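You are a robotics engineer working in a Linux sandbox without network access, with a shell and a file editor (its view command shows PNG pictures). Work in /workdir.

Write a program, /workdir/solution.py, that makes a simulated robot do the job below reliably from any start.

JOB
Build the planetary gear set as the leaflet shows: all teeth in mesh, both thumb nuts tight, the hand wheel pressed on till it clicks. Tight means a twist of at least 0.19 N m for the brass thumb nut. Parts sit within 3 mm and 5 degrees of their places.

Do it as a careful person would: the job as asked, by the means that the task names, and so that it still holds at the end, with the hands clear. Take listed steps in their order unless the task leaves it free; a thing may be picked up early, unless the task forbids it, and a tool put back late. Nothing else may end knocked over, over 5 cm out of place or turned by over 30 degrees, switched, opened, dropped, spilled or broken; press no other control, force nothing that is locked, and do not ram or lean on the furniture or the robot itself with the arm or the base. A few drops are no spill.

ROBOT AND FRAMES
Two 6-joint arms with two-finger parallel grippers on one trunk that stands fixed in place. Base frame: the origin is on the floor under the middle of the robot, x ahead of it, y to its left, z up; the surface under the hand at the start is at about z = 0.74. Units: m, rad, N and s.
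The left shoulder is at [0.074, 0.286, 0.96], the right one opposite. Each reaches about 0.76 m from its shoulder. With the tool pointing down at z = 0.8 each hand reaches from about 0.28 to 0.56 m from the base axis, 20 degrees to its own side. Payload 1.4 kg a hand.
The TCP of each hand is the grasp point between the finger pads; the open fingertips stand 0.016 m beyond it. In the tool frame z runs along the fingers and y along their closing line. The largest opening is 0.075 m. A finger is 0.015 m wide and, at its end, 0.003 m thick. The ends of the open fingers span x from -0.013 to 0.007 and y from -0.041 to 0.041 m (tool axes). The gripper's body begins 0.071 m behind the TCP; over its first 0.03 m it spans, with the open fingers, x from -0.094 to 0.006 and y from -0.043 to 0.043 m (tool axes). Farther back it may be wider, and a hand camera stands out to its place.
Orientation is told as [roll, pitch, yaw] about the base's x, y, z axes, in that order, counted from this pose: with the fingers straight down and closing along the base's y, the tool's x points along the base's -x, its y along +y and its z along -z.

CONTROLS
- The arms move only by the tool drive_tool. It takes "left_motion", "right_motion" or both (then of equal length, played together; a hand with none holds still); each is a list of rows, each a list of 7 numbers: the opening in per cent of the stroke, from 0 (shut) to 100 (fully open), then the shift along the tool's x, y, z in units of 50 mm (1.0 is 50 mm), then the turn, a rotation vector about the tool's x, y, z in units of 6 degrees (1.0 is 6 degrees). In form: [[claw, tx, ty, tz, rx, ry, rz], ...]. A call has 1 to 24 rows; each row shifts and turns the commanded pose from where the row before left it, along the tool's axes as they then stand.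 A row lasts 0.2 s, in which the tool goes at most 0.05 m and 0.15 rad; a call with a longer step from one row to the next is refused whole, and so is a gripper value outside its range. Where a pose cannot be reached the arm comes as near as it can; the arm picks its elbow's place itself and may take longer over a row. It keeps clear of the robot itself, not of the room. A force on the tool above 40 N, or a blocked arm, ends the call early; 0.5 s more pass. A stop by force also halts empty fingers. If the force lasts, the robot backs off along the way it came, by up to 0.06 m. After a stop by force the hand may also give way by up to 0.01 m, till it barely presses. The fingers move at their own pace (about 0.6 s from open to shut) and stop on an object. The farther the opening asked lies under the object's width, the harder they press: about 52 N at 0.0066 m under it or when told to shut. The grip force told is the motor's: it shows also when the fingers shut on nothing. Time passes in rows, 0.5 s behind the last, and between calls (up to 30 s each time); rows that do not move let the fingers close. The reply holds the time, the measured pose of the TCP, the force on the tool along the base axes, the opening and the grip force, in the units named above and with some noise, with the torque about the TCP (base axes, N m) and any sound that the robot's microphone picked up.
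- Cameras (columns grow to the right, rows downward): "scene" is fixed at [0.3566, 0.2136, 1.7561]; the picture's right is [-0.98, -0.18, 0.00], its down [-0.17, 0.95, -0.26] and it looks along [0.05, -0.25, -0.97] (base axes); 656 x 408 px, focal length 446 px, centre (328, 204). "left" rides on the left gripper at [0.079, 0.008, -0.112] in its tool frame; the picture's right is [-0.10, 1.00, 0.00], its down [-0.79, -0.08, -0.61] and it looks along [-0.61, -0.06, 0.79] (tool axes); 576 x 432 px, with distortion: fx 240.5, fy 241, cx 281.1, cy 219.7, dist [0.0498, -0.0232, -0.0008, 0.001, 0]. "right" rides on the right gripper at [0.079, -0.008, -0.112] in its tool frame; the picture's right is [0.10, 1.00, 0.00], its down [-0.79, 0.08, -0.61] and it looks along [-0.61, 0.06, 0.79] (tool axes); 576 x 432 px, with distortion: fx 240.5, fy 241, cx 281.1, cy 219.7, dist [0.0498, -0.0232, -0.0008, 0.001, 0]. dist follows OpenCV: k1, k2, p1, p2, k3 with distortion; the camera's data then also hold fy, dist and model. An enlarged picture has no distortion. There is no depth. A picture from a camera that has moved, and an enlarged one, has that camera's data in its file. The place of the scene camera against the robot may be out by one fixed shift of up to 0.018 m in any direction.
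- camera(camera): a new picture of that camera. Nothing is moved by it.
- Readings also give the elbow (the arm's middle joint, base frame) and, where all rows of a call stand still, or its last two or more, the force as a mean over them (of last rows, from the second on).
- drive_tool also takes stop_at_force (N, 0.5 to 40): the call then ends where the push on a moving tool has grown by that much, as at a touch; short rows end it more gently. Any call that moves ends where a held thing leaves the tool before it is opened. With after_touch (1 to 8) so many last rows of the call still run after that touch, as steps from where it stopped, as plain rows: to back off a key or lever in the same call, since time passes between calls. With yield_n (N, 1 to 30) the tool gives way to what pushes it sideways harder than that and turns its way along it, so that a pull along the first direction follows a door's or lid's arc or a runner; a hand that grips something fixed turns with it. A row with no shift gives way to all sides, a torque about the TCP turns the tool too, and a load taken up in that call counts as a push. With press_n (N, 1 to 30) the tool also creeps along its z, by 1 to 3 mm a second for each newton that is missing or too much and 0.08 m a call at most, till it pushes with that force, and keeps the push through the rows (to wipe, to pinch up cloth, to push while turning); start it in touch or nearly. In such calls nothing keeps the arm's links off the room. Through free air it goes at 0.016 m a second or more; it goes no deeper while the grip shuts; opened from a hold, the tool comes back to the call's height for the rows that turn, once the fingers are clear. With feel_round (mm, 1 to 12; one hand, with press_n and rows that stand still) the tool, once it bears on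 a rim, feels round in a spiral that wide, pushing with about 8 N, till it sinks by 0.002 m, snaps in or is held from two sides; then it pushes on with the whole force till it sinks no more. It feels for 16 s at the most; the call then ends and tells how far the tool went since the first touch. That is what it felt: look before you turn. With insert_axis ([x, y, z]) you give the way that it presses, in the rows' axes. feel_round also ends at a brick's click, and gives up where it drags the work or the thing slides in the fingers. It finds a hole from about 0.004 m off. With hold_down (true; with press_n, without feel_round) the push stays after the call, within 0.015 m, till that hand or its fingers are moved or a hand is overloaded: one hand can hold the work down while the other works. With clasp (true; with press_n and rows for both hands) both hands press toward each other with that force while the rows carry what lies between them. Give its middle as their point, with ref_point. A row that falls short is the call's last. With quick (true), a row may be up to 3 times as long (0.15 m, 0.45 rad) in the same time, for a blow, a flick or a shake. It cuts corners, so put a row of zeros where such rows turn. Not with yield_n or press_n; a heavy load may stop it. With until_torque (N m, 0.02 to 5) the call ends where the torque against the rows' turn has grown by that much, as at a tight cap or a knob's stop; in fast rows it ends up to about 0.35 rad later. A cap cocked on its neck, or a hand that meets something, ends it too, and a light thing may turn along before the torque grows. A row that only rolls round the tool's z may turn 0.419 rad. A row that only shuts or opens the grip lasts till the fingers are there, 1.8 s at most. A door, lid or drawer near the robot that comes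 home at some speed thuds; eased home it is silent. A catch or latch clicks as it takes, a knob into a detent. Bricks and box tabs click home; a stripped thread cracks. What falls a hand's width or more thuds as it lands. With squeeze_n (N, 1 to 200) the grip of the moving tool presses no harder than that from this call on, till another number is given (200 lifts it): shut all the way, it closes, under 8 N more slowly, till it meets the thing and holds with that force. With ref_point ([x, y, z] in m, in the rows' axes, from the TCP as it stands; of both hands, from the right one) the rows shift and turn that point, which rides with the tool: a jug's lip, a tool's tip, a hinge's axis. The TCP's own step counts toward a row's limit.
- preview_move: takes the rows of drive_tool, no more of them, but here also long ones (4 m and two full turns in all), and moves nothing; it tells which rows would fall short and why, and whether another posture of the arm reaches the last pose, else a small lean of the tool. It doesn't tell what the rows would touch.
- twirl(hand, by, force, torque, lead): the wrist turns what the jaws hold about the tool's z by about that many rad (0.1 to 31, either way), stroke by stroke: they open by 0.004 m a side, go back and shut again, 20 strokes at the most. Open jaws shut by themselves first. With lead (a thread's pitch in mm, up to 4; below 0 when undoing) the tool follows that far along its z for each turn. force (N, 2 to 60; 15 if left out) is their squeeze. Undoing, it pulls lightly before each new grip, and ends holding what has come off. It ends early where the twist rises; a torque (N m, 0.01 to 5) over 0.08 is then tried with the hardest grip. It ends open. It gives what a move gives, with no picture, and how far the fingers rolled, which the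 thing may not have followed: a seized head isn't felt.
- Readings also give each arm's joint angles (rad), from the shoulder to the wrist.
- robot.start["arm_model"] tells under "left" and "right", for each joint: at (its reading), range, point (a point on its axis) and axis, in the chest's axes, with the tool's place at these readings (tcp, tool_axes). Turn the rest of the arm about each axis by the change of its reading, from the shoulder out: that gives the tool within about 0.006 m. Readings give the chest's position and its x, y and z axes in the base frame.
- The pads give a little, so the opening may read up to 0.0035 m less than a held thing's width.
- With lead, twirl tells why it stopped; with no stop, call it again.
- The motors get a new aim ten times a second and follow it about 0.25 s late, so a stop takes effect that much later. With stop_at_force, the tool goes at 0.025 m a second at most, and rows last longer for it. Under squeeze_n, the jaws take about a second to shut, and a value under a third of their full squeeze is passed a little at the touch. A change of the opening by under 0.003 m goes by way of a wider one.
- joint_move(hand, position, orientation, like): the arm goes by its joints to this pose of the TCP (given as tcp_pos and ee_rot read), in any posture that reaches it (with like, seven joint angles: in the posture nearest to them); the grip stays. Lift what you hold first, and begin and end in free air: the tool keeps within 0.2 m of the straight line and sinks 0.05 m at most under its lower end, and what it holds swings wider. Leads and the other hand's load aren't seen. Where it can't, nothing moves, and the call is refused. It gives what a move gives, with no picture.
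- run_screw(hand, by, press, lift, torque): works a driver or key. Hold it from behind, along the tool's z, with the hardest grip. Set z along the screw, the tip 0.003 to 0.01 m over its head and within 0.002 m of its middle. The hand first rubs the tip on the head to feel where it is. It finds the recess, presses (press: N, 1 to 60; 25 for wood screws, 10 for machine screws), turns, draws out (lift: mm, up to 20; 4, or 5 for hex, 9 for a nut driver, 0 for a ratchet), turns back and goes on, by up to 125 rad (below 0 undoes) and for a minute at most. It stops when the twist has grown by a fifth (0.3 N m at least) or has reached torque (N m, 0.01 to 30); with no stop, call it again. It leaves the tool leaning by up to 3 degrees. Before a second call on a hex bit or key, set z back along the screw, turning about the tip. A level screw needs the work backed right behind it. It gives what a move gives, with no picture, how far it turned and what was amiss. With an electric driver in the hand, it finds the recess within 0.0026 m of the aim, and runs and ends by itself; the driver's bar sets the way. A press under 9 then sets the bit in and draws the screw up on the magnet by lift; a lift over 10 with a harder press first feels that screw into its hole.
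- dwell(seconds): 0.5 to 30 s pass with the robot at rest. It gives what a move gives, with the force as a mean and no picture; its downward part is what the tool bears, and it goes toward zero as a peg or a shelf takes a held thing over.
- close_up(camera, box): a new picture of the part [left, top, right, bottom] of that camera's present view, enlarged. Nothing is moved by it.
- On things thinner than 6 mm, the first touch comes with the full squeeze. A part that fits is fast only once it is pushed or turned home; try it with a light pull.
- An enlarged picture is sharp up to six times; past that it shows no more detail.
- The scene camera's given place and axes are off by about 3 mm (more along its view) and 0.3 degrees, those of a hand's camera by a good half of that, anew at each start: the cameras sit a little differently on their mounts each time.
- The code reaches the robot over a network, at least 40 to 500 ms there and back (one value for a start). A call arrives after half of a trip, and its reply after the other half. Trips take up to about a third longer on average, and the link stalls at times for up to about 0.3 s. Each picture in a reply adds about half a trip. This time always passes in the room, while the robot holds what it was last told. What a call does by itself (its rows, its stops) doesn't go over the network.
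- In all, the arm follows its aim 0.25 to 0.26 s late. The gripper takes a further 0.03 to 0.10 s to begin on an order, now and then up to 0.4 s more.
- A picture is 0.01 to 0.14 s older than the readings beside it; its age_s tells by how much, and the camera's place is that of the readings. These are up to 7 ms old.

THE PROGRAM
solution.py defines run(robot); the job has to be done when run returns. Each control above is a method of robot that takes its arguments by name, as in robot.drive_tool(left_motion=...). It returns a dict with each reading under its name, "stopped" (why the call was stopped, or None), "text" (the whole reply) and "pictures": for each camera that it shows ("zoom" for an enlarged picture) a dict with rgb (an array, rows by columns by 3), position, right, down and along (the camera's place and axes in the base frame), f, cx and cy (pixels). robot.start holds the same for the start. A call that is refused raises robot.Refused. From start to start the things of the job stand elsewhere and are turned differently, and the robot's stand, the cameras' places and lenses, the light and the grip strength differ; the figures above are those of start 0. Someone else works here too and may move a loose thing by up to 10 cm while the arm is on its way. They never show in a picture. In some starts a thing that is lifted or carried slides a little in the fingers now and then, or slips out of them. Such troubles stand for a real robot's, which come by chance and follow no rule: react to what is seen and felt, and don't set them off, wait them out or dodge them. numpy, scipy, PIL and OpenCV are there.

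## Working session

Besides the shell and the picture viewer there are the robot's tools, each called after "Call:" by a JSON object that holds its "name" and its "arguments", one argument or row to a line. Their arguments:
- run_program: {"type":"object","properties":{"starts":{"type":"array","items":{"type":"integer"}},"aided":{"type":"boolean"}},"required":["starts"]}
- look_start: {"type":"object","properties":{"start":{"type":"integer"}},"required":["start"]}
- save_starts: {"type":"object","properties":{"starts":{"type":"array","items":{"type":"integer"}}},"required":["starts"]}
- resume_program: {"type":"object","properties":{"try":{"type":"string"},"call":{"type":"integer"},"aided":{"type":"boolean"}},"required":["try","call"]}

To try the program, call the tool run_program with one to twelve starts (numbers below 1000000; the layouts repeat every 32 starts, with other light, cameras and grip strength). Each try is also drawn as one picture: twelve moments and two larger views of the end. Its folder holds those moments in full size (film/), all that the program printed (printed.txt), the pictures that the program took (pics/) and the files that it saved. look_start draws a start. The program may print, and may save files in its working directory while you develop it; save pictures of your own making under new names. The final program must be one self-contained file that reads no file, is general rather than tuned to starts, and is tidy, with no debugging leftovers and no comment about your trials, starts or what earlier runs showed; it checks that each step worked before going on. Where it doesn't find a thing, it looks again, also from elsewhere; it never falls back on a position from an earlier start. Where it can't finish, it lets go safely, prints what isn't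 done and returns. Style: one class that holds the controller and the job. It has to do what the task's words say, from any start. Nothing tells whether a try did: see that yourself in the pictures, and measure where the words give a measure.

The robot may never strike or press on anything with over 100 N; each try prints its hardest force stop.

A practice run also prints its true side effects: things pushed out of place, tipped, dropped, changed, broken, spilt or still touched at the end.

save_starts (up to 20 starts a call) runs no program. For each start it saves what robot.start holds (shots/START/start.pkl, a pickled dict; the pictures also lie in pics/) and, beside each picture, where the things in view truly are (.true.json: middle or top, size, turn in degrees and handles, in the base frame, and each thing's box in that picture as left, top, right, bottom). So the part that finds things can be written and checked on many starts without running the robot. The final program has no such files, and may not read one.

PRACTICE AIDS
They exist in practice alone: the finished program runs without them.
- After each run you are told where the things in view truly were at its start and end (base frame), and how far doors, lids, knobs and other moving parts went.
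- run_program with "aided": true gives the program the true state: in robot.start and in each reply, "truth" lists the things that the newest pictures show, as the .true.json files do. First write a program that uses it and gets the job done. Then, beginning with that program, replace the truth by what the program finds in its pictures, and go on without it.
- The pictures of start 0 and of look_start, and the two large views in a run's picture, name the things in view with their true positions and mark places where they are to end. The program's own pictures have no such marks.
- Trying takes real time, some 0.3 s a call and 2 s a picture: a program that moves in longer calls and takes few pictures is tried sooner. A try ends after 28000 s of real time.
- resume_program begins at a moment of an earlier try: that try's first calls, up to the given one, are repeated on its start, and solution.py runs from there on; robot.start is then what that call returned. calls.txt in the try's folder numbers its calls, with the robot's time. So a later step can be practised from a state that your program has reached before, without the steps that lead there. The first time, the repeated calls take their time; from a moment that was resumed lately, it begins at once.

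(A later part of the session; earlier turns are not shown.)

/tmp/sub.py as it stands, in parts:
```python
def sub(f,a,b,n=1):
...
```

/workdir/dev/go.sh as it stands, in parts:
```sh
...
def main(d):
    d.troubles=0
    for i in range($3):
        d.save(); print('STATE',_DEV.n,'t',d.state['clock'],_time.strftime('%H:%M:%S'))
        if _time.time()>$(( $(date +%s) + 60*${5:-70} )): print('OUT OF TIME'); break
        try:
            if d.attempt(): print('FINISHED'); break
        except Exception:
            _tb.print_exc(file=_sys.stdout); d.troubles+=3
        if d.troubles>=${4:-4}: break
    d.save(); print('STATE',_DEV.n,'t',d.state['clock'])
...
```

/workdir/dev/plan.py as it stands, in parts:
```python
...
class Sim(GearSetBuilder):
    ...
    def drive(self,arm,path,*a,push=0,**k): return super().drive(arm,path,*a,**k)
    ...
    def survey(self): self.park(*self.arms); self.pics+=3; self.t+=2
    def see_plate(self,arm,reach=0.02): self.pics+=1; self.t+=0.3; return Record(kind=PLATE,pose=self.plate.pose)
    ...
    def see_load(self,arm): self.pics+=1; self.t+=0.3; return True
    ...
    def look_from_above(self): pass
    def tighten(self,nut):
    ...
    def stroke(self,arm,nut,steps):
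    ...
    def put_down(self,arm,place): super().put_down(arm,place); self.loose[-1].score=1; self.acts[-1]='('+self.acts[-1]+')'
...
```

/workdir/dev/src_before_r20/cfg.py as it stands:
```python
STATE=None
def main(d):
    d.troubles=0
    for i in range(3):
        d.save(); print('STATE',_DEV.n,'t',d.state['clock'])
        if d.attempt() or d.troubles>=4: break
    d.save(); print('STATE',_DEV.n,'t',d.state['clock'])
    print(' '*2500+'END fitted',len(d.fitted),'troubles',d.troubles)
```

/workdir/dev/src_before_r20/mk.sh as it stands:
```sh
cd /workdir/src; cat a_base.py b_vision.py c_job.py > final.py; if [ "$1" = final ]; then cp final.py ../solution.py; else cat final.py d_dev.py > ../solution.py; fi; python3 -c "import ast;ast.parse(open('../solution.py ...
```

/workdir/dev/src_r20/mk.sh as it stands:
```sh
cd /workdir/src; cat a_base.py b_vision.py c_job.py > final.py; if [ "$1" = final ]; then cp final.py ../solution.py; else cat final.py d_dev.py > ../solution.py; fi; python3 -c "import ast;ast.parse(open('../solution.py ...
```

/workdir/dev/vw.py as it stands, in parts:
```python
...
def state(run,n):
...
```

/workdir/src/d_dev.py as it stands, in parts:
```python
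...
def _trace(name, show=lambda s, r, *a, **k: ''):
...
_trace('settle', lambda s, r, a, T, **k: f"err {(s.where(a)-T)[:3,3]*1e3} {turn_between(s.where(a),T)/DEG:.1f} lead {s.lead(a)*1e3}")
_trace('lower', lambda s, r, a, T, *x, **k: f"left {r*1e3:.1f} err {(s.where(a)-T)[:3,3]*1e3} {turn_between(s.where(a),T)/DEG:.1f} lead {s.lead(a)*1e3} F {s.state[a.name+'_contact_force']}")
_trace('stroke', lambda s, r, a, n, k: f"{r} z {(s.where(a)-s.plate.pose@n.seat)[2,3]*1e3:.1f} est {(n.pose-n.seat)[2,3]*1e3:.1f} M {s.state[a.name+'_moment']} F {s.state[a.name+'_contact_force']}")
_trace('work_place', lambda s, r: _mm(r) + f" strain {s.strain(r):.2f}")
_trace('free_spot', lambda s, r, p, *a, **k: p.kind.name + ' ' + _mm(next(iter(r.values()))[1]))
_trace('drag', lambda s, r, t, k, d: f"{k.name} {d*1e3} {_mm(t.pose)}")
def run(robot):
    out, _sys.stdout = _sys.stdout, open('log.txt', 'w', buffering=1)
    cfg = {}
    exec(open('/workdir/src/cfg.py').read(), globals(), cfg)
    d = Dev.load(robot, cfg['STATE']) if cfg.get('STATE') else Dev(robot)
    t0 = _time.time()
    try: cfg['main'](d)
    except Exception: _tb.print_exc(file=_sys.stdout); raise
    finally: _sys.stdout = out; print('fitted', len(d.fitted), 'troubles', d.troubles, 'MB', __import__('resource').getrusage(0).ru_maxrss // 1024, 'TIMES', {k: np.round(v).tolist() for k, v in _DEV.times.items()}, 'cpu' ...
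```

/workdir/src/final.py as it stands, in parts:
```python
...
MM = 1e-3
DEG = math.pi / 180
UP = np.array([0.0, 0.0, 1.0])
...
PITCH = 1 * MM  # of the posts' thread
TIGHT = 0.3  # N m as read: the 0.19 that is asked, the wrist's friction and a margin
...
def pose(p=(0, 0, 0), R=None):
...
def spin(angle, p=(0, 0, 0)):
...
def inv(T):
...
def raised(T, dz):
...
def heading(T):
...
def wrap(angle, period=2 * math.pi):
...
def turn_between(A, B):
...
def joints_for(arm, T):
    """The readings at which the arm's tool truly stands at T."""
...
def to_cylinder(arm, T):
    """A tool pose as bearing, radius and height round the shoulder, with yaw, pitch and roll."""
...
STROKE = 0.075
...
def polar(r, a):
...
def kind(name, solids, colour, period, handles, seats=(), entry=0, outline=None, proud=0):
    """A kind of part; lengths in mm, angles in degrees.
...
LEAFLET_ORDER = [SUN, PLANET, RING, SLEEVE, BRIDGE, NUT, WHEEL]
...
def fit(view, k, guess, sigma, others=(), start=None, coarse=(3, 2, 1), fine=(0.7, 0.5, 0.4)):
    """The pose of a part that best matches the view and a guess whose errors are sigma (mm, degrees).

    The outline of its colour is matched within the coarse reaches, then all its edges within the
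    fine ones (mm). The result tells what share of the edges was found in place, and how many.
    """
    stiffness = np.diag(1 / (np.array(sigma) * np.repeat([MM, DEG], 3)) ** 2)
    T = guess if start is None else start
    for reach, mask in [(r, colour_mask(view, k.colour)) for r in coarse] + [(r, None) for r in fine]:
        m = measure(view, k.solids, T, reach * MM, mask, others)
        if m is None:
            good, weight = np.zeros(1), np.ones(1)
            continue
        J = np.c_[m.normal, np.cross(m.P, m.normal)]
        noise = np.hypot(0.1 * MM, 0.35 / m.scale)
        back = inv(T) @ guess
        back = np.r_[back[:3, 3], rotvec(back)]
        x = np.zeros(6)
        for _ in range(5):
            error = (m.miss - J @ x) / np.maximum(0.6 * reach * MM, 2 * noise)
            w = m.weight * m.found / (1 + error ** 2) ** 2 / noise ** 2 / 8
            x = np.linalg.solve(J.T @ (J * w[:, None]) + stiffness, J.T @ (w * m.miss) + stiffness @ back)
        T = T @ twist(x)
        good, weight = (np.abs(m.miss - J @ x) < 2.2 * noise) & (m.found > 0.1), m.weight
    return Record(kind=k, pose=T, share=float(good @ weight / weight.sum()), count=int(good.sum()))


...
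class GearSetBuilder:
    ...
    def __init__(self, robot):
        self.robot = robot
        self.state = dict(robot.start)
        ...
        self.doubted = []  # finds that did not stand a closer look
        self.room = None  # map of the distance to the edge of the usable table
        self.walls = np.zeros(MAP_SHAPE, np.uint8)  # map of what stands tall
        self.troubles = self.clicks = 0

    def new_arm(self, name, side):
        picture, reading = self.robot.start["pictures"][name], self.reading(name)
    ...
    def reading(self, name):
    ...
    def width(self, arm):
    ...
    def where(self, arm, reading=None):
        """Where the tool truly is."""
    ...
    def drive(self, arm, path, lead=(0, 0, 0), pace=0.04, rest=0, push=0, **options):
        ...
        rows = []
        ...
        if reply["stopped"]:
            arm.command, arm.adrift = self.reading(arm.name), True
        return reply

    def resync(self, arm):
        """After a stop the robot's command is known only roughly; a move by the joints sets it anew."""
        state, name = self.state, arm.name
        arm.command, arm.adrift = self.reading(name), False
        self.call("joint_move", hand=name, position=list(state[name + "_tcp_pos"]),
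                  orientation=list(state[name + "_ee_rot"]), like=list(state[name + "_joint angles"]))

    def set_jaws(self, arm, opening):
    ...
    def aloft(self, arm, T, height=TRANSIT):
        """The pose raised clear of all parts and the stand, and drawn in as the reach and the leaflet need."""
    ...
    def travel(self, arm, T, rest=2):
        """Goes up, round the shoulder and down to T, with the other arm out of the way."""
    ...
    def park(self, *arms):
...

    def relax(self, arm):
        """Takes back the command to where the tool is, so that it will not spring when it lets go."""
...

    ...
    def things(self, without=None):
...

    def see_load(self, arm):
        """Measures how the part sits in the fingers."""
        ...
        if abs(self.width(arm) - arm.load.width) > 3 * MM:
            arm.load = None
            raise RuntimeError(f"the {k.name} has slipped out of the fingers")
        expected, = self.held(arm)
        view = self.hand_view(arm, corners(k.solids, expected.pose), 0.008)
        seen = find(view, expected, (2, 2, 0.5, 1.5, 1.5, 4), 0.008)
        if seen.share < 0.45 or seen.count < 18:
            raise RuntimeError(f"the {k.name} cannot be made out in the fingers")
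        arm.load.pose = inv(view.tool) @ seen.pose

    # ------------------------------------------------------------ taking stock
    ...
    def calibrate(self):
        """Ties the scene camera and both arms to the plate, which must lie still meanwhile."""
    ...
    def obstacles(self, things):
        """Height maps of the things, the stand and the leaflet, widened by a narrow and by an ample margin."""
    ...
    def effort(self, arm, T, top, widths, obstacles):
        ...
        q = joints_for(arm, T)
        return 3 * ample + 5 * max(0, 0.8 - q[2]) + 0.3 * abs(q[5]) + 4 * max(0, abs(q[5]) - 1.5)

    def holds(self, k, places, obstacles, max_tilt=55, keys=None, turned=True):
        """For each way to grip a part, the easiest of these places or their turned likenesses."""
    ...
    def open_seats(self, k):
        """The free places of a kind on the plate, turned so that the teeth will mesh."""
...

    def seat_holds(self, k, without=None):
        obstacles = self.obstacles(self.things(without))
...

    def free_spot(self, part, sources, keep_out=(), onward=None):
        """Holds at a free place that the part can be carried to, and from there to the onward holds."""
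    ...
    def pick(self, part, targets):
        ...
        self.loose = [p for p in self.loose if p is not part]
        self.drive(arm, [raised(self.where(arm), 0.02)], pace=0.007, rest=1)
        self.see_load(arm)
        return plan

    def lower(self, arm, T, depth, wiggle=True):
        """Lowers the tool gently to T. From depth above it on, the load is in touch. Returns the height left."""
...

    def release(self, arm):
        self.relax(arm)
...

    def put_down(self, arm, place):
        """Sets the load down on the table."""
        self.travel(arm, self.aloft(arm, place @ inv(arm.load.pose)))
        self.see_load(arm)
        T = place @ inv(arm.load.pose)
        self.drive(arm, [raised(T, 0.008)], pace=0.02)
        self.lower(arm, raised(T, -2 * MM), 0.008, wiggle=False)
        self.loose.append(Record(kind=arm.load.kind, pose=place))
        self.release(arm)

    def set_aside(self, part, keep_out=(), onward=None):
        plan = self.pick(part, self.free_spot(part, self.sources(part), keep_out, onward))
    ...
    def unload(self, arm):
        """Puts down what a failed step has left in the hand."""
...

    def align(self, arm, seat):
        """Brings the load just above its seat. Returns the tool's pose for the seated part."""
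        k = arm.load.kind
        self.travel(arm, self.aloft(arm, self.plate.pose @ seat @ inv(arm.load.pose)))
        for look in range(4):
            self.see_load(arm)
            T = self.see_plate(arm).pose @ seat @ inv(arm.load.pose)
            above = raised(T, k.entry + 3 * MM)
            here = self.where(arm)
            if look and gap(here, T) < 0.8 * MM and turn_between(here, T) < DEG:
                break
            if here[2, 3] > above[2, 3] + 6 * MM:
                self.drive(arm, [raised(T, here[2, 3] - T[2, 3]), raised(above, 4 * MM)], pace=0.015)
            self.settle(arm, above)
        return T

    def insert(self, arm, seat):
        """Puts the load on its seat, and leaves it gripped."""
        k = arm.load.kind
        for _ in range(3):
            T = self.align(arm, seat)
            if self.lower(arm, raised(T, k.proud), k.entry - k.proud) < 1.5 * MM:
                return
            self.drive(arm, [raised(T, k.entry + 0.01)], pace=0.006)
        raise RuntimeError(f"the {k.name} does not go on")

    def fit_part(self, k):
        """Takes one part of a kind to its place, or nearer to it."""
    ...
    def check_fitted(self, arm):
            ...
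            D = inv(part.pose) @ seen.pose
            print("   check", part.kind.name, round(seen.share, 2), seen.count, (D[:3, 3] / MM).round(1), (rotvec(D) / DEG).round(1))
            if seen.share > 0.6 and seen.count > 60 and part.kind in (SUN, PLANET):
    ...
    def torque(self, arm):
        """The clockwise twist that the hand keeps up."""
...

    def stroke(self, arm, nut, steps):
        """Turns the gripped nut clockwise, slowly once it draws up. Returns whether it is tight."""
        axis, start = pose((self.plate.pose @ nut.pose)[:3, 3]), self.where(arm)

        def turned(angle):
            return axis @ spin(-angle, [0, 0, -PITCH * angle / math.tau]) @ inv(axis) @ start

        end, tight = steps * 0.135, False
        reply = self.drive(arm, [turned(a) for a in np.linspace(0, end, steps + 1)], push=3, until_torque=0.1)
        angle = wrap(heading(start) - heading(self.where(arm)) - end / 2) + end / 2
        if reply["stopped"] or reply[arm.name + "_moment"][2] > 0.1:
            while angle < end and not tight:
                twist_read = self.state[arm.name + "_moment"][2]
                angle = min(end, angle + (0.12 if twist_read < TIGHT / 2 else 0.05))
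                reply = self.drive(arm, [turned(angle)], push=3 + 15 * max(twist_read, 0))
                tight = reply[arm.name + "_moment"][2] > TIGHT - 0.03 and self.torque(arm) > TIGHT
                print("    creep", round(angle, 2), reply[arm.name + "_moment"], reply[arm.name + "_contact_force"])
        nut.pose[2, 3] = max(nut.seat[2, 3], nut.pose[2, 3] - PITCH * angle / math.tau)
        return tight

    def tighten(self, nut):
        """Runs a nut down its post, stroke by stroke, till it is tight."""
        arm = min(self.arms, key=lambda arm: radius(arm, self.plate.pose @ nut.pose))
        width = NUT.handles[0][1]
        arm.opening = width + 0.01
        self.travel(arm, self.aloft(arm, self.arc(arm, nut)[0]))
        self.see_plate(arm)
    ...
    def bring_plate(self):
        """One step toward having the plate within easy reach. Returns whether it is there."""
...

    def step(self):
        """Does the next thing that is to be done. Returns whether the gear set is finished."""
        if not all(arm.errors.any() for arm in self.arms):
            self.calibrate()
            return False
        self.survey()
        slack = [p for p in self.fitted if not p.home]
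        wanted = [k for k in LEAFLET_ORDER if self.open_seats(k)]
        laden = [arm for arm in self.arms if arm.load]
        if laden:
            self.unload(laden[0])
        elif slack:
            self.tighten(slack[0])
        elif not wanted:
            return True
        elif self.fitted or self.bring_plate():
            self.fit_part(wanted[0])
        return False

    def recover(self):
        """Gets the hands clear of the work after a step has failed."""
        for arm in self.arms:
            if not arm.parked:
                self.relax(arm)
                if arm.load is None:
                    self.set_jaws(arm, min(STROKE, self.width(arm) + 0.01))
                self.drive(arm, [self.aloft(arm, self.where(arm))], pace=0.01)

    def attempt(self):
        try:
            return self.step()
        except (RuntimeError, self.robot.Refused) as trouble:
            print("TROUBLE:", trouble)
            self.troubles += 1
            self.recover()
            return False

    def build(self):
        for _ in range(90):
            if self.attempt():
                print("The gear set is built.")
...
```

```bash
cd /workdir; for s in 0 4 9; do grep -h -B14 "stroke True" runs/020_start$s/log.txt | grep "creep\|stroke" | sed 's/ *creep //; s/\[[^,]*, [^,]*, \([^]]*\)\] \[.*, \(.*\)\]/M\1 F\2/' | tr '\n' ';' | cut -c1-900; echo; echo; done; grep -c "stroke" runs/020_start{0,4,9}/log.txt; grep -h "left the tool" -B6 -A12 runs/023_start1/log.txt | cut -c1-260
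```

```text
[836-863] stroke False z 20.4 est 0.1 M [0.1, -0.27, 0.0] F [-1.1, -0.7, 3.7] cpu 0.2;0.65 M0.09 F2.3;0.77 M0.21 F3.8;0.82 M0.17 F4.3;0.87 M0.16 F2.6;0.92 M0.2 F4.7;0.97 M0.29 F4.3;1.02 M0.34 F5.8;1.07 M0.29 F6.9;1.12 M0.3 F6.0;1.17 M0.35 F8.5;[872-898] stroke True z 19.0 est 0.0 M [0.01, 0.09, 0.26] F [0.8, -1.4, 6.5] cpu 0.1;1.01 M0.11 F3.5;1.13 M0.14 F5.9;1.25 M0.17 F4.8;1.3 M0.18 F4.9;1.35 M0.36 F6.8;1.4 M0.29 F6.2;1.45 M0.3 F6.4;1.5 M0.34 F6.5;1.55 M0.48 F6.6;1.6 M0.44 F5.3;1.65 M0.36 F6.1;1.7 M0.36 F7.2;1.75 M0.29 F6.4;1.8 M0.4 F5.8;[1405-1455] stroke True z 19.3 est 0.0 M [0.11, 0.1, 0.25] F [1.8, -0.9, 6.3] cpu 0.3;


0.36 M0.05 F2.9;0.48 M0.14 F2.6;0.6 M0.09 F4.2;0.72 M0.11 F4.1;0.84 M0.19 F4.2;0.89 M0.18 F5.4;0.94 M0.25 F4.7;0.99 M0.27 F7.1;1.04 M0.29 F6.8;1.16 M0.31 F3.9;1.21 M0.32 F5.4;1.26 M0.29 F5.9;1.31 M0.37 F4.6;1.36 M0.45 F6.2;[1064-1099] stroke True z 19.1 est 0.0 M [0.0, -0.09, 0.31] F [-1.1, -0.9, 6.2] cpu 0.2;0.12 M0.03 F2.6;0.24 M0.02 F1.5;0.36 M0.04 F2.5;0.48 M0.07 F2.7;0.6 M0.04 F-0.2;0.72 M0.05 F3.7;0.84 M0.13 F3.2;0.96 M0.26 F4.7;1.01 M0.26 F6.9;1.06 M0.23 F6.5;1.11 M0.28 F6.8;1.16 M0.36 F5.2;1.21 M0.3 F5.9;1.26 M0.41 F7.1;[1530-1557] stroke True z 17.3 est 0.0 M [0.2, 0.1, 0.26] F [1.3, -1.0, 6.1] cpu 0.1;


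0.29 M0.03 F2.0;0.41 M0.06 F1.4;0.53 M0.11 F3.1;0.65 M0.16 F3.7;0.7 M0.22 F4.5;0.75 M0.14 F5.0;0.87 M0.31 F2.9;0.92 M0.23 F4.1;0.97 M0.32 F5.7;1.02 M0.35 F6.1;1.07 M0.42 F5.7;[1108-1132] stroke True z 17.5 est 0.0 M [0.0, 0.14, 0.3] F [0.0, -1.3, 5.9] cpu 0.1;0.14 M-0.02 F1.8;0.26 M0.03 F2.1;0.38 M0.07 F3.3;0.5 M0.1 F4.1;0.62 M0.05 F4.2;0.74 M0.04 F4.2;0.86 M0.1 F3.2;0.98 M0.29 F4.4;1.1 M0.26 F2.9;1.15 M0.25 F6.5;1.2 M0.49 F5.4;1.25 M0.34 F6.1;1.3 M0.37 F6.5;1.35 M0.4 F6.4;[1596-1626] stroke True z 18.8 est 0.0 M [0.11, 0.03, 0.29] F [-1.7, -0.7, 5.3] cpu 0.1;


runs/020_start0/log.txt:26
runs/020_start4/log.txt:26
runs/020_start9/log.txt:26
   [521] planet gear 0.90/194 d [-0.3  0.2  0.7] r [ 0. -0.  0.] at (316.0 74.7 777.4 yaw 50.1 lean 0.2)
   [522] plate 0.90/677 d [ 0.6 -0.7  0.3] r [ 0.2 -0.1 -0.1] at (344.6 50.8 740.3 yaw 4.7 lean 0.3)
[522-523] settle err [-0.1  0.5  0.6] 0.6 lead [0.5 2.5 1.8] cpu 0.0
[523-527] lower left 20.7 err [ 3.8  2.3 20.7] 0.6 lead [-3.3  0.2 -4.9] F [-0.8, -1.8, 1.5] cpu 0.0
TROUBLE: the planet gear does not go on
STATE 530 t 843.8 16:40:22
   [532] !! stopped in row 7 (right hand): the held thing left the tool; the commanded pose is now the measured one | ["right joints allow a turn about the tool's z of: [2.094, -2.269]", 'stopped in row 7 (right hand): the held thing left the tool; the command
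TROUBLE: the right arm fell short (stopped in row 7 (right hand): the held thing left the tool; the commanded pose is now the measured one)
STATE 534 t 853.5 16:40:35
[534-540] survey (344.6 50.8 740.0 yaw 4.7 lean 0.0) pl(583,-98|1.00) th(567,227|1.00) pl(361,-115|0.99) ha(562,32|0.99) th(606,137|0.99) ri(549,418|0.97) sp(314,493|0.87) sp(360,265|0.79) br(301,218|0.76) cpu 1.1
[540-540] free_spot planet gear (280.0 -100.0 740.0 yaw 60.0 lean 0.0) cpu 0.2
TROUBLE: the planet gear has slipped out of the fingers
```

```bash
cd /workdir; for k in "sun" "planet" "ring" "spacer" "bridge" "thumb"; do echo == $k; grep -h "check $k" runs/020_start*/log.txt runs/023_start*/log.txt | tr -d '[]' | awk '{n=NF; print $(n-7),$(n-6),$(n-5),$(n-4),$(n-3),$(n-2),$(n-1),$n}' > /tmp/c.txt; python3 -c "
import numpy as np
a=np.loadtxt('/tmp/c.txt',ndmin=2); np.set_printoptions(precision=2,suppress=True,linewidth=150)
print(len(a)); print('q05',np.quantile(a,.05,0)); print('q25',np.quantile(a,.25,0));print('med',np.median(a,0))
g=a[(a[:,0]>.5)&(a[:,1]>40)]; print(len(g),'good: min',g.min(0),'\n max',g.max(0))"; done; cat dev/sub.py dev/plan.py
```

```text
== sun
89
q05 [ 0.85 97.4  -0.56 -0.5  -0.7  -0.4  -0.6  -0.56]
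q25 [  0.91 247.    -0.3   -0.2   -0.3    0.    -0.4   -0.1 ]
med [  0.94 306.     0.    -0.1    0.     0.1   -0.1    0.  ]
87 good: min [ 0.82 80.   -0.9  -0.8  -1.1  -0.6  -0.6  -1.8 ] 
 max [  1.  381.    1.    0.8   0.7   0.7   0.5   1.4]
== planet
215
q05 [ 0.    0.   -0.6  -0.6  -0.7  -0.2  -0.3  -0.53]
q25 [  0.86 141.5   -0.3   -0.3   -0.4   -0.1   -0.1   -0.1 ]
med [  0.89 238.    -0.1   -0.1   -0.2    0.     0.     0.  ]
191 good: min [ 0.76 47.   -1.2  -1.1  -1.   -0.5  -0.4  -2.  ] 
 max [  0.98 340.     1.3    0.8    0.3    0.6    0.5    2.8 ]
== ring
26
q05 [  0.75 146.25  -0.65  -0.75  -0.85  -0.28  -0.3   -1.23]
q25 [  0.89 371.75  -0.28  -0.57  -0.57  -0.1   -0.18  -0.1 ]
med [  0.92 422.    -0.05   0.    -0.3    0.    -0.1    0.05]
26 good: min [ 0.72 47.   -0.7  -1.2  -0.9  -0.3  -0.5  -1.9 ] 
 max [  0.97 684.     0.5    0.5    0.4    0.5    0.2    0.6 ]
== spacer
39
q05 [ 0.    0.   -0.1  -0.21 -0.4  -0.1  -0.1   0.  ]
q25 [ 0.   0.   0.   0.  -0.1  0.   0.   0. ]
med [0.42 9.   0.   0.   0.   0.   0.   0.  ]
8 good: min [ 0.63 44.   -0.1  -0.3  -0.4  -0.1  -0.2   0.  ] 
 max [  0.98 111.     0.5    0.4    0.7    0.4    0.1    0.  ]
== bridge
15
q05 [ 0.66 74.7  -0.75 -0.86 -0.71 -0.37 -0.36 -0.33]
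q25 [  0.82 148.    -0.6   -0.65  -0.4    0.05  -0.1   -0.3 ]
med [  0.85 209.    -0.5   -0.4   -0.2    0.1    0.     0.  ]
15 good: min [ 0.52 46.   -1.1  -1.   -1.2  -1.   -0.5  -0.4 ] 
 max [  0.96 291.     0.8    0.6    1.3    1.2    0.5    0.2 ]
== thumb
18
q05 [ 0.    0.   -0.66 -0.63 -1.04 -0.42 -0.2  -7.96]
q25 [  0.82 192.    -0.25  -0.28  -0.5   -0.18   0.    -6.15]
med [  0.93 208.     0.    -0.1   -0.45   0.     0.1    0.  ]
15 good: min [  0.81 191.    -1.    -0.8   -1.3   -0.5   -0.2   -8.3 ] 
 max [  0.97 224.     0.6    0.5   -0.1    0.5    0.5    9.1 ]
def sub(f,a,b,n=1):
    s=open(f).read(); assert s.count(a)>=1,(f,a); assert n!=1 or s.count(a)==1,('many',f,a); open(f,'w').write(s.replace(a,b))
A,B,C,D=['/workdir/src/%s.py'%n for n in('a_base','b_vision','c_job','d_dev')]
"""Offline check of the planner: ideal arms, true places, no pictures."""
import sys; sys.path.insert(0,'/workdir/dev')
from vw import *
import vw, time, traceback
NAMES={'gear plate':PLATE,'sun gear':SUN,'planet gear':PLANET,'ring gear':RING,'spacer sleeve':SLEEVE,'gear bridge':BRIDGE,'brass thumb nut':NUT,'hand wheel':WHEEL}
class Rob:
    class Refused(Exception): pass
def truth(s):
    for f in glob.glob(f'/workdir/shots/{s}/pics/*scene.true.json'):
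        j=json.load(open(f)); L=j if isinstance(j,list) else j.get('things',j)
    out=[Record(kind=NAMES[t['name']],pose=spin(t['yaw']*DEG,[*t['centre'][:2],TABLE]),score=1) for t in L if t['name'] in NAMES]
    for f in glob.glob(f'/workdir/shots/{s}/pics/*t.true.json'):
        j=json.load(open(f))
        for t in (j if isinstance(j,list) else j.get('things',j)):
            if t['name'] in NAMES and not any(o.kind is NAMES[t['name']] and np.hypot(*(o.pose[:2,3]-t['centre'][:2]))<0.005 for o in out):
                out.append(Record(kind=NAMES[t['name']],pose=spin(t['yaw']*DEG,[*t['centre'][:2],TABLE]),score=1))
    return out
class Sim(GearSetBuilder):
    def __init__(self,s,verbose=False,shift=(0,0)):
        r=Rob(); r.start=pickle.load(open(f'/workdir/shots/{s}/start.pkl','rb')); super().__init__(r)
        self.verbose=verbose; self.t=0; self.pics=0; self.notes=[]; self.acts=[]
        T=truth(s)
        for t in T: t.pose[:2,3]+=shift
        self.plate,=[t for t in T if t.kind is PLATE]; self.loose=[t for t in T if t.kind is not PLATE]
        pic=r.start['pictures']['scene']; v=make_view(pic,camera_pose(pic),0); v=make_view(pic,camera_pose(pic),colour_cast(v))
        mat=cv2.morphologyEx(overhead([v],'mat',TABLE),cv2.MORPH_OPEN,disc(0.003)); mat[(MAP_POINTS[...,0]>0.8)|(MAP_POINTS[...,1]>0.58)]=0
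        _,labels,boxes,_=cv2.connectedComponentsWithStats(mat)
        patches=np.isin(labels,1+np.flatnonzero(boxes[1:,4]>0.1*boxes[1:,4].max()))
        self.table=cv2.fillConvexPoly(np.zeros_like(mat),cv2.convexHull(cv2.findNonZero(np.uint8(patches))),1)
        free=self.table&(cv2.morphologyEx(mat,cv2.MORPH_CLOSE,disc(0.006))|(distances(footprints(self.things()))<0.035)|(MAP_POINTS[...,0]<0.56))
        self.room=distances(free==0); self.walls=cv2.morphologyEx(1-free,cv2.MORPH_OPEN,disc(0.02))*(MAP_POINTS[...,0]>0.56)*(np.abs(MAP_POINTS[...,1])<0.3)*cv2.dilate(self.table,disc(0.05))
        for a in self.arms: a.errors[0]=1e-9; a.real=a.command
        for k in LEAFLET_ORDER:
            while self.missing(k)>0: self.notes.append('unlisted '+k.name); self.loose.append(Record(kind=k,pose=spin(0,[0.4,0.45-0.05*len(self.notes),TABLE]),score=1))
    def call(self,tool,**a):
        self.t+=0.6
        rep=dict(stopped=None,text='heard: snap')
        for arm in self.arms:
            rows=a.get(arm.name+'_motion')
            if rows is None: continue
            H=heights([t for t in self.things() if t is not getattr(self,'dragging',0)])
            for r in rows:
                self.t+=0.2; r=np.array(r)
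                assert np.linalg.norm(r[1:4])<=(3 if a.get('quick') else 1) and np.linalg.norm(r[4:])*6*DEG<=(0.45 if a.get('quick') else 0.15)
                arm.real=arm.real@pose(r[1:4]*0.05,rot(*r[4:]*6*DEG))
                q=inverse(arm.base,arm.real)
                if ((q<JOINT_STOPS[0]-0.015)|(q>JOINT_STOPS[1]+0.015)).any(): self.notes.append(f'limit {arm.name} {q.round(2)} in {self.acts[-1:]}')
                P=apply(arm.real,np.vstack([arm.body,finger_points(self.width(arm) if arm.opening==0 else arm.opening)]))
                if (lookup(cv2.erode(self.walls,disc(0.004)),P)>0).any(): self.notes.append(f'wall {arm.name} in {self.acts[-1:]}')
                if (lookup(STAND,P)>P[:,2]).any(): self.notes.append(f'trunk {arm.name} {(P[(lookup(STAND,P)-P[:,2]).argmax()]*1e3).round()} in {self.acts[-1:]}')
                if arm.opening and arm.load is None and (lookup(H,P)>P[:,2]+MM).any(): self.notes.append(f'hit {arm.name} {(apply(inv(arm.real),P[(lookup(H,P)-P[:,2]).argmax()])*1e3).round()} w {arm.opening*1e3:.0f} z {arm.real[2,3]*1e3:.0f} by {(lookup(H,P)-P[:,2]).max()*1e3:.0f} in {self.acts[-1:]}')
            M=arm.real[:3,:3]@DOWN
            T=arm.real if not a.get('push_') else arm.real
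            rep.update({arm.name+'_tcp_pos':T[:3,3],arm.name+'_ee_rot':[math.atan2(M[2,1],M[2,2]),-math.asin(M[2,0]),heading(M)],arm.name+'_gripper_width':arm.opening or self.gripw,arm.name+'_moment':[0,0,0]})
        self.state.update(rep); self.clicks+=1; return rep
    def drive(self,arm,path,*a,push=0,**k): return super().drive(arm,path,*a,**k)
    def pair(self,*a):
        p=super().pair(*a)
        if p: self.gripw=p.width; self.last=p
        return p
    def survey(self): self.park(*self.arms); self.pics+=3; self.t+=2
    def see_plate(self,arm,reach=0.02): self.pics+=1; self.t+=0.3; return Record(kind=PLATE,pose=self.plate.pose)
    def see_part(self,arm,part,reach): self.pics+=1; self.t+=0.3
    def see_load(self,arm): self.pics+=1; self.t+=0.3; return True
    def check_fitted(self,arm): self.pics+=2
    def look_from_above(self): pass
    def tighten(self,nut):
        self.acts.append('tighten'); self.gripw=0.026; self.n=0; super().tighten(nut)
    def stroke(self,arm,nut,steps):
        super().stroke(arm,nut,steps); self.n+=steps*0.135; return self.n>40
    def pick(self,part,targets):
        self.acts.append(part.kind.name.split()[0]); p=super().pick(part,targets); self.acts[-1]+=f':{p.arm.name[0]}{p.key[2]}'; return p
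    def put_down(self,arm,place): super().put_down(arm,place); self.loose[-1].score=1; self.acts[-1]='('+self.acts[-1]+')'
    def drag(self,*a):
        self.acts.append('DRAG'+a[1].name+str((a[2][:2]*1e3).round())); self.dragging=a[0]; super().drag(*a); self.dragging=0; self.acts[-1]+=f':{self.last.arm.name[0]}{self.last.key[2]}'
def trial(s,shift=(0,0)):
    d=Sim(s,shift=shift); t0=time.process_time(); res='LOOP'
    try:
        for i in range(40):
            if d.step(): res='ok'; break
    except RuntimeError as e: res='FAIL '+str(e)
    print(s,res,f't={d.t:.0f} pics={d.pics} cpu={time.process_time()-t0:.0f}',mm(d.plate.pose),' '.join(d.acts))
    seen=[]
    for n in d.notes:
        key=n.split()[0]+n.split(' in ')[-1]
        if key not in seen: seen.append(key); print('     ',n)
    sys.stdout.flush(); return d
if __name__=='__main__':
    for s in sys.argv[1:]: trial(int(s))
```

```bash
cd /workdir; cp -r src dev/src_r23; cat > /tmp/e1.py <<'EOF'
import sys; sys.path.insert(0,'/workdir/dev')
from sub import *
s=open(C).read()
def cut(a,b,new):
    global s
    i=s.index(a); j=s.index(b,i); s=s[:i]+new+s[j:]
def rep(a,b):
    global s
    assert s.count(a)==1,a; s=s.replace(a,b)

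rep('''            arm.command, arm.adrift = self.reading(arm.name), True
        return reply
''','''            arm.command, arm.adrift = self.reading(arm.name), True
            if "left the tool" in reply["stopped"]:
                self.lose_load(arm)
        return reply

    def lose_load(self, arm):
        arm.load = None
        raise RuntimeError(f"the {arm.name} hand has lost its hold")
''')
rep('''            arm.load = None
            raise RuntimeError(f"the {k.name} has slipped out of the fingers")
''','''            self.lose_load(arm)
''')
rep('''    def relax(self, arm):''','''    def descend(self, arm, T, heights):
        """Comes down to these heights (mm) above T, correcting the way at each. Returns the lead that it takes."""
        lead = self.lead(arm) * [1, 1, 0] - MM * UP
        for height in heights:
            self.drive(arm, [raised(T, height * MM)], lead, pace=0.003)
            lead = self.lead(arm)
        return lead

    def relax(self, arm):''')
rep("return 3 * ample + 5 * max(0, 0.8 - q[2]) + 0.3 * abs(q[5]) + 4 * max(0, abs(q[5]) - 1.5)",
    "stretch = 5 * max(0, 0.8 - q[2]) + 25 * max(0, 0.55 - q[2])\n        return 3 * ample + stretch + 0.3 * abs(q[5]) + 4 * max(0, abs(q[5]) - 1.5)")
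cut('    def seat_holds(','    def free_spot(','''    def seat_holds(self, k):
        """The best few ways to hold a part on its free seats; those that have failed count as worse."""
        found = self.holds(k, [self.plate.pose @ seat for seat in self.open_seats(k)], self.obstacles(self.things()), 30)
        found = {key: (cost + 6 * self.failed.count((k.name, key[0], key[2])), P) for key, (cost, P) in found.items()}
        least = min((cost for cost, _ in found.values()), default=0)
        return {key: hold for key, hold in found.items() if hold[0] < least + 5}

''')
rep('''        self.room = None  #''','''        self.failed = []  # kind, arm and tilt of the grips with which a part did not go on
        self.room = None  #''')
rep("        self.troubles = self.clicks = 0\n","        self.troubles = self.clicks = 0\n        self.upset = False\n")
cut('    def lower(','    def release(','''    def lower(self, arm, T, entry):
        """Lowers the tool gently to T; from entry above it on, the load is in touch. Returns whether it got there."""
        def height():
            return self.where(arm)[2, 3] - T[2, 3]

        lead = self.descend(arm, raised(T, entry), (6, 3.5, 1.5))
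        load, step = arm.load, 4.5 * MM
        sway = min(0.17, 3.5 * MM / load.kind.radius)
        while (before := height()) > 1.2 * MM:
            aim = max(before - step, -2.5 * MM)
            self.drive(arm, [raised(T, aim)], lead, pace=0.0025)
            step = 0.011 if height() < entry - 3 * MM else 4.5 * MM
            for push, angles in ((2.5, [0]), (3.5, [sway, -sway, 0])):
                if height() > max(before - 2.5 * MM, 1.2 * MM):
                    here = raised(T, height() - MM) @ load.pose
                    self.drive(arm, [here @ spin(a) @ inv(load.pose) for a in angles], lead, pace=0.003, push=push)
            if height() > before - 1.5 * MM:
                break
        return height() < 2.2 * MM

''')
cut('    def put_down(','    def set_aside(','''    def put_down(self, arm, place):
        """Sets the load down on the table."""
        self.travel(arm, self.aloft(arm, place @ inv(arm.load.pose)))
        self.see_load(arm, needed=False)
        T = place @ inv(arm.load.pose)
        self.drive(arm, [raised(T, 0.014)], pace=0.02)
        self.descend(arm, T, (8, 3.5, -2.5))
        self.loose.append(Record(kind=arm.load.kind, pose=place))
        self.release(arm)

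''')
rep('''    def see_load(self, arm):''','''    def see_load(self, arm, needed=True):''')
rep('''        if seen.share < 0.45 or seen.count < 18:
            raise RuntimeError(f"the {k.name} cannot be made out in the fingers")
        arm.load.pose = inv(view.tool) @ seen.pose
''','''        if seen.share > 0.45 and seen.count >= 18:
            arm.load.pose = inv(view.tool) @ seen.pose
        elif needed:
            raise RuntimeError(f"the {k.name} cannot be made out in the fingers")
''')
rep('''        self.drive(arm, [raised(self.where(arm), 0.02)], pace=0.007, rest=1)
        self.see_load(arm)''','''        self.drive(arm, [raised(self.where(arm), 0.02)], pace=0.007, rest=1)
        self.see_load(arm, needed=False)''')
cut('    def align(','    def fit_part(','''    def align(self, arm, seat):
        """Brings the load close over its seat. Returns the tool's pose for the part set on it."""
        def aim(needed):
            self.see_load(arm, needed)
            return self.see_plate(arm).pose @ seat @ inv(arm.load.pose)

        self.travel(arm, self.aloft(arm, self.plate.pose @ seat @ inv(arm.load.pose)))
        T = aim(False)
        hover = arm.load.kind.entry + 0.011
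        above = max(hover, self.where(arm, arm.command)[2, 3] - T[2, 3])
        self.drive(arm, [raised(T, above), raised(T, hover)], pace=0.012, rest=1)
        return aim(True)

    def insert(self, arm, seat):
        """Puts the load on its seat and leaves it gripped. Where it catches, it is lifted and tried a little aside."""
        k = arm.load.kind
        for look in range(3):
            T = self.align(arm, seat)
            angles = to_cylinder(arm, T)[0] + math.pi * (1 + look / 3 + np.arange(3) * 2 / 3)
            for shift in [(0, 0), *polar((1.2 + 0.6 * look) * MM, angles)]:
                if self.lower(arm, pose([*shift, k.proud]) @ T, k.entry - k.proud):
                    return
                self.drive(arm, [raised(self.where(arm), 3 * MM), raised(T, k.entry + 0.012)], pace=0.005)
        self.failed.append((k.name, arm.load.key[0], arm.load.key[2]))
        raise RuntimeError(f"the {k.name} does not go on")

''')
cut('    def stroke(','    def tighten(','''    def stroke(self, arm, nut, steps):
        """Turns the gripped nut clockwise, slowly once it draws up. Returns whether it is tight."""
        axis, start = pose((self.plate.pose @ nut.pose)[:3, 3]), self.where(arm)

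        def turned(angle):
            return axis @ spin(-angle, [0, 0, -PITCH * angle / math.tau]) @ inv(axis) @ start

        angle, end, slow, strained, read, tight = 0, steps * 0.135, 0, 0, 0, False
        while angle < end and not tight:
            if slow:
                step = 0.12 if read < TIGHT / 2 else 0.05
                angle, strained = min(end, angle + step), strained + step * (read > TIGHT * 0.75)
                self.drive(arm, [turned(angle)], push=3 + 15 * max(read, 0))
            elif self.drive(arm, [turned(a) for a in np.arange(end, angle, -0.135)[::-1]], push=3, until_torque=0.2)["stopped"]:
                angle = max(angle, wrap(heading(start) - heading(self.where(arm)) - end / 2) + end / 2)
            else:
                angle = end
            read = self.state[arm.name + "_moment"][2]
            slow = 3 if read > 0.12 or not slow else slow - 1
            # A twist that holds level for long is turning the plate, and will rise no more.
            enough = TIGHT - 0.05 * (strained > 0.45)
            tight = read > enough - 0.03 and self.torque(arm) > enough
        nut.pose[2, 3] = max(nut.seat[2, 3], nut.pose[2, 3] - PITCH * angle / math.tau)
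        return tight

''')
cut('    def step(self):','def run(robot)','''    def step(self):
        """Does the next thing that is to be done. Returns whether the gear set is finished."""
        if not all(arm.errors.any() for arm in self.arms):
            self.calibrate()
            return False
        for arm in self.arms:
            if arm.load:
                self.unload(arm)
        self.survey()
        slack = [p for p in self.fitted if not p.home]
        wanted = [k for k in LEAFLET_ORDER if self.open_seats(k)]
        if slack:
            self.tighten(slack[0])
        elif not wanted:
            return True
        elif self.fitted or self.bring_plate():
            self.fit_part(wanted[0])
        return False

    def recover(self):
        """Gets the hands clear of the work after a step has failed."""
        for arm in self.arms:
            if not arm.parked:
                self.relax(arm)
                if arm.load is None:
                    self.set_jaws(arm, min(STROKE, self.width(arm) + 0.01))
                self.drive(arm, [self.aloft(arm, self.where(arm))], pace=0.01)

    def attempt(self, step):
        """Runs a step, after clearing up what the one before has left. Returns its result, or None if it fails."""
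        try:
            if self.upset:
                self.upset = False
                self.recover()
            return step()
        except (RuntimeError, self.robot.Refused) as trouble:
            print(f"A step has failed: {trouble}.")
            self.troubles += 1
            self.upset = True
            return None

    def let_go(self):
        """Puts down what the hands hold and takes them out of the way."""
        for arm in self.arms:
            if arm.load:
                self.unload(arm)
        self.park(*self.arms)
        return True

    def build(self):
        for _ in range(90):
            if self.attempt(self.step):
                print("The gear set is built.")
                return
            if self.troubles > 24:
                break
        for _ in range(3):
            if self.attempt(self.let_go):
                break
        undone = [f"{len(self.open_seats(k))} x {k.name} to be fitted" for k in LEAFLET_ORDER if self.open_seats(k)]
        undone += [f"a {p.kind.name} to be tightened" for p in self.fitted if not p.home]
        print("Not done:", ", ".join(undone or ["the last check"]))


''')
rep('''print("   check", part.kind.name, round(seen.share, 2), seen.count,''','''print("   check", part.kind.name, seen.shown, round(seen.share, 2), seen.count,''')
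open(C,'w').write(s)
sub(B,"share=float(good @ weight / weight.sum()), count=int(good.sum()))","share=float(good @ weight / weight.sum()), count=int(good.sum()), shown=len(good))")
sub(D,'''f"left {r*1e3:.1f} err''','''f"{r} err''')
sub(D,"_trace('work_place'","_trace('descend', lambda s, r, a, T, h: f\"err {(s.where(a)-raised(T,h[-1]*MM))[:3,3]*1e3} {turn_between(s.where(a),T)/DEG:.1f} lead {s.lead(a)*1e3}\")\n_trace('insert', lambda s, r, a, seat: f\"{a.load.kind.name} {a.load.key} elbow {joints_for(a,s.where(a))[2]:.2f} t {s.state['clock']}\")\n_trace('press_home', lambda s, r, a, c: f\"F {s.state[a.name+'_contact_force']} w {s.width(a)*1e3:.1f}\")\n_trace('work_place'")
sub('/workdir/dev/go.sh',"d.attempt()","d.attempt(d.step)")
sub('/workdir/dev/plan.py',"def see_load(self,arm): ","def see_load(self,arm,needed=True): ")
sub('/workdir/dev/plan.py',"    def look_from_above(self): pass\n","    def look_from_above(self): pass\n    def resync(self,arm): arm.adrift=False\n")
sub('/workdir/dev/plan.py',"f':{p.arm.name[0]}{p.key[2]}'; return p","f':{p.arm.name[0]}{p.key[2]}/{p.cost:.0f}'; return p")
EOF
python3 /tmp/e1.py && sh dev/go.sh 0 0 70 8 70 && cat dev/vw.py | head -20; (timeout 550 python3 dev/plan.py 0 1 2 3 4 5 6 7 > /tmp/p1.txt 2>&1 &  timeout 550 python3 dev/plan.py 8 9 10 11 12 13 14 15 > /tmp/p2.txt 2>&1; wait); cat /tmp/p1.txt /tmp/p2.txt | cut -c1-420
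```

```text
import sys, glob, json, pickle, os
sys.path.insert(0,'/workdir/dev')
from mont import mont
exec(open('/workdir/src/a_base.py').read()+open('/workdir/src/b_vision.py').read()+open('/workdir/src/c_job.py').read())
np.set_printoptions(precision=1, suppress=True, linewidth=200)
KINDS=[PLATE]+LEAFLET_ORDER+[HOOK]
class U(pickle.Unpickler):
    def persistent_load(s,i): return KINDS[i]
def rundir(run):
    r,_,s=str(run).partition(':'); return glob.glob(f'/workdir/runs/{int(r):03d}_start{s or "*"}')[0]
_idx={}
def picture(run,pic):
    d=rundir(run)
    if d not in _idx: _idx[d]=[(f,json.load(open(f))) for f in sorted(glob.glob(d+'/pics/*_zoom.json'))]
    def dist(j): return abs(j['cx']-pic['cx'])+abs(j['cy']-pic['cy'])+abs(j['f']-pic['f'])+1e4*np.abs(np.array(j['position'])-pic['position']).sum()+1e4*np.abs(np.array(j['right'])-pic['right']).sum()+100*abs(j.get('age_s',0)-pic.get('age_s',0))
    f,j=min(_idx[d],key=lambda a:dist(a[1]))
    return cv2.imread(f[:-4]+'png')[...,::-1].copy()
def load(run,call,k=0):
    f=sorted(glob.glob(f'{rundir(run)}/v/{int(call):03d}_*.pkl'),key=lambda f:int(f.split('_')[-1][:-4]))[k]
    d=U(open(f,'rb')).load()
0 ok t=1008 pics=212 cpu=13 (420.0 0.0 740.0 yaw 70.0 lean 0.0) (sun:l0/0) (bridge:r10/3) DRAGplate[-58.  77.]:r0 sun:l0/0 planet:r0/3 planet:r0/3 planet:r30/10 (planet:r40/8) planet:r0/3 ring:l0/1 spacer:l0/3 spacer:l0/4 bridge:l0/3 thumb:r0/2 tighten thumb:r30/7 tighten hand:r0/1
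1 ok t=961 pics=205 cpu=13 (340.0 50.0 740.0 yaw -176.0 lean 0.0) (bridge:l0/4) DRAGplate[-74. -64.]:l0 sun:l0/0 planet:r0/3 planet:r0/3 planet:r0/5 planet:r30/9 ring:l0/0 spacer:l0/3 spacer:l20/7 bridge:l0/0 thumb:l0/2 tighten (thumb:l40/8) thumb:l0/0 tighten hand:l30/6
      wall right in ['planet']
2 ok t=994 pics=211 cpu=17 (400.0 -10.0 740.0 yaw -91.0 lean 0.0) (spacer:l0/0) (thumb:r0/0) DRAGplate[-81.   1.]:r0 sun:l0/0 planet:r0/3 planet:r0/3 planet:r0/3 planet:r0/3 ring:l0/0 spacer:l0/3 spacer:l0/6 DRAGbridge[-130.   75.]:l45 bridge:l0/2 thumb:r0/0 tighten thumb:r0/2 tighten hand:r20/4
3 ok t=1060 pics=228 cpu=19 (400.0 -130.0 740.0 yaw -6.0 lean 0.0) (planet:r0/0) (bridge:l10/3) DRAGplate[-95. -55.]:r30 DRAGplate[-79. -45.]:r0 sun:l20/5 planet:r0/3 planet:r0/3 planet:r0/3 (planet:r45/10) planet:r0/3 ring:l10/3 spacer:l0/4 (spacer:l40/8) spacer:r0/3 bridge:l30/6 thumb:r0/0 tighten thumb:r0/0 tighten hand:r20/5
4 ok t=994 pics=211 cpu=19 (410.0 40.0 740.0 yaw 31.0 lean 0.0) (planet:r0/0) (bridge:l10/2) DRAGplate[-106.   30.]:r30 DRAGplate[-55.  15.]:l0 sun:l0/0 planet:r0/3 planet:r0/3 planet:r0/5 planet:r30/12 ring:l0/1 spacer:l0/3 spacer:l0/3 bridge:l0/0 thumb:r0/0 tighten thumb:r30/6 tighten hand:r0/1
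5 ok t=1022 pics=218 cpu=19 (380.0 -20.0 740.0 yaw 100.0 lean 0.0) (spacer:l0/0) (planet:r0/0) (bridge:l0/0) DRAGplate[-109.   17.]:r20 DRAGplate[-80.  32.]:r0 sun:l0/0 planet:r0/3 planet:r0/3 planet:r0/3 planet:r0/3 ring:l0/0 spacer:l0/3 spacer:l20/7 bridge:l0/0 thumb:r0/0 tighten thumb:r30/7 tighten hand:r0/0
6 ok t=991 pics=211 cpu=18 (400.0 30.0 740.0 yaw -81.0 lean 0.0) (spacer:l0/0) DRAGplate[-110.   -2.]:l0 DRAGplate[-25.  -0.]:l0 sun:l0/0 planet:r0/3 planet:r0/3 planet:r0/3 planet:r20/8 ring:l0/0 spacer:l0/3 spacer:r0/3 bridge:l0/0 thumb:r0/0 tighten thumb:r20/4 tighten (hand:r45/9) hand:r0/0
7 ok t=960 pics=205 cpu=18 (360.0 30.0 740.0 yaw -78.0 lean 0.0) (bridge:l0/0) DRAGplate[-95. -11.]:l0 sun:l0/0 planet:l0/3 planet:r0/3 planet:r0/3 planet:r0/4 ring:l0/0 spacer:l-20/11 (spacer:l-20/8) spacer:r0/3 bridge:l0/0 thumb:r0/0 tighten thumb:l0/1 tighten hand:r30/6
8 ok t=998 pics=211 cpu=14 (380.0 -10.0 740.0 yaw -61.0 lean 0.0) (spacer:l0/1) (planet:r0/0) DRAGplate[-92.  60.]:r0 DRAGplate[-55.  35.]:r0 sun:l0/0 planet:r0/3 planet:r0/3 planet:r0/3 planet:r0/3 ring:l0/0 spacer:l0/3 spacer:l20/7 bridge:r0/1 thumb:r0/0 tighten thumb:r0/4 tighten hand:r20/5
9 ok t=1098 pics=232 cpu=18 (400.0 -20.0 740.0 yaw 125.0 lean 0.0) (sun:l0/0) (planet:r0/0) (planet:r0/0) (bridge:r30/6) DRAGplate[-110.   -2.]:r40 (thumb:r0/0) DRAGplate[-99.  -1.]:r0 sun:l0/0 planet:r0/3 planet:r0/3 planet:r0/3 planet:l-20/12 ring:l30/6 spacer:l0/3 spacer:l30/9 bridge:r0/1 thumb:r0/0 tighten thumb:r0/0 tighten hand:r20/4
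10 ok t=1076 pics=225 cpu=17 (370.0 20.0 740.0 yaw -90.0 lean 0.0) (planet:l0/0) (bridge:l0/1) DRAGplate[-110.   -4.]:l0 DRAGplate[-50.  -1.]:l0 sun:l0/0 planet:l0/3 planet:r0/3 planet:r0/3 (planet:r50/11) planet:r0/3 ring:l0/0 spacer:l0/3 spacer:l0/4 bridge:l0/1 thumb:r0/0 tighten thumb:r0/3 tighten (hand:r50/12) hand:r0/0
11 ok t=1028 pics=218 cpu=19 (390.0 0.0 740.0 yaw -85.0 lean 0.0) (bridge:l0/0) DRAGplate[-91.  62.]:r0 DRAGplate[-20.  14.]:r0 (sun:l45/10) sun:l0/0 planet:r0/3 planet:r0/3 planet:r0/3 planet:r0/4 ring:l0/1 spacer:l0/3 spacer:r0/4 bridge:l0/0 thumb:r0/0 tighten thumb:r30/6 tighten (hand:r45/9) hand:r0/0
12 ok t=958 pics=204 cpu=17 (370.0 70.0 740.0 yaw -168.0 lean 0.0) (bridge:l0/0) DRAGplate[-109.   16.]:l0 DRAGplate[-64.  10.]:l0 sun:l0/0 planet:r0/3 planet:r0/3 planet:r0/5 planet:r30/9 ring:l0/0 spacer:l0/3 spacer:l0/3 bridge:l0/0 thumb:r0/0 tighten thumb:r20/6 tighten hand:r30/6
13 ok t=1055 pics=225 cpu=20 (390.0 -0.0 740.0 yaw 85.0 lean 0.0) (spacer:l0/0) (thumb:r0/0) (bridge:r0/1) DRAGplate[-110.    7.]:r30 DRAGplate[-78.   5.]:r0 sun:r0/0 planet:r0/3 planet:r0/3 planet:r0/5 (planet:r40/8) planet:r0/3 ring:l0/0 spacer:l0/3 spacer:l0/5 bridge:r0/0 thumb:r0/0 tighten thumb:r0/2 tighten hand:r20/4
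14 ok t=1007 pics=212 cpu=21 (379.5 39.2 740.0 yaw -85.0 lean 0.0) (sun:l0/0) (bridge:r0/0) DRAGplate[-100.  -47.]:l0 sun:l0/0 planet:r0/3 planet:l0/3 planet:r0/3 planet:r0/3 ring:l0/0 spacer:r0/3 spacer:l0/3 bridge:r0/1 thumb:r0/3 tighten (thumb:r40/9) thumb:l0/1 tighten hand:r20/4
      wall right in ['bridge:r0/1']
      wall right in ['thumb']
      wall right in ['hand']
15 ok t=1091 pics=220 cpu=17 (418.5 123.3 740.0 yaw 170.0 lean 0.0) (bridge:r0/2) DRAGplate[-87.  68.]:l40 DRAGplate[-87.  68.]:l0 sun:l0/0 planet:l0/5 planet:r0/6 planet:r20/8 planet:r30/9 ring:l0/1 spacer:l0/3 spacer:l10/5 (bridge:r0/0) bridge:l0/1 thumb:r0/3 tighten (thumb:r0/1) thumb:l0/0 tighten hand:l0/2
```

```bash
cd /workdir; sh dev/go.sh 0 0 70 10 85; cp -r src dev/src_r24; cat src/cfg.py
```

```text
STATE=None
def main(d):
    d.troubles=0
    for i in range(70):
        d.save(); print('STATE',_DEV.n,'t',d.state['clock'],_time.strftime('%H:%M:%S'))
        if _time.time()>1797964954: print('OUT OF TIME'); break
        try:
            if d.attempt(d.step): print('FINISHED'); break
        except Exception:
            _tb.print_exc(file=_sys.stdout); d.troubles+=3
        if d.troubles>=10: break
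    d.save(); print('STATE',_DEV.n,'t',d.state['clock'])
```

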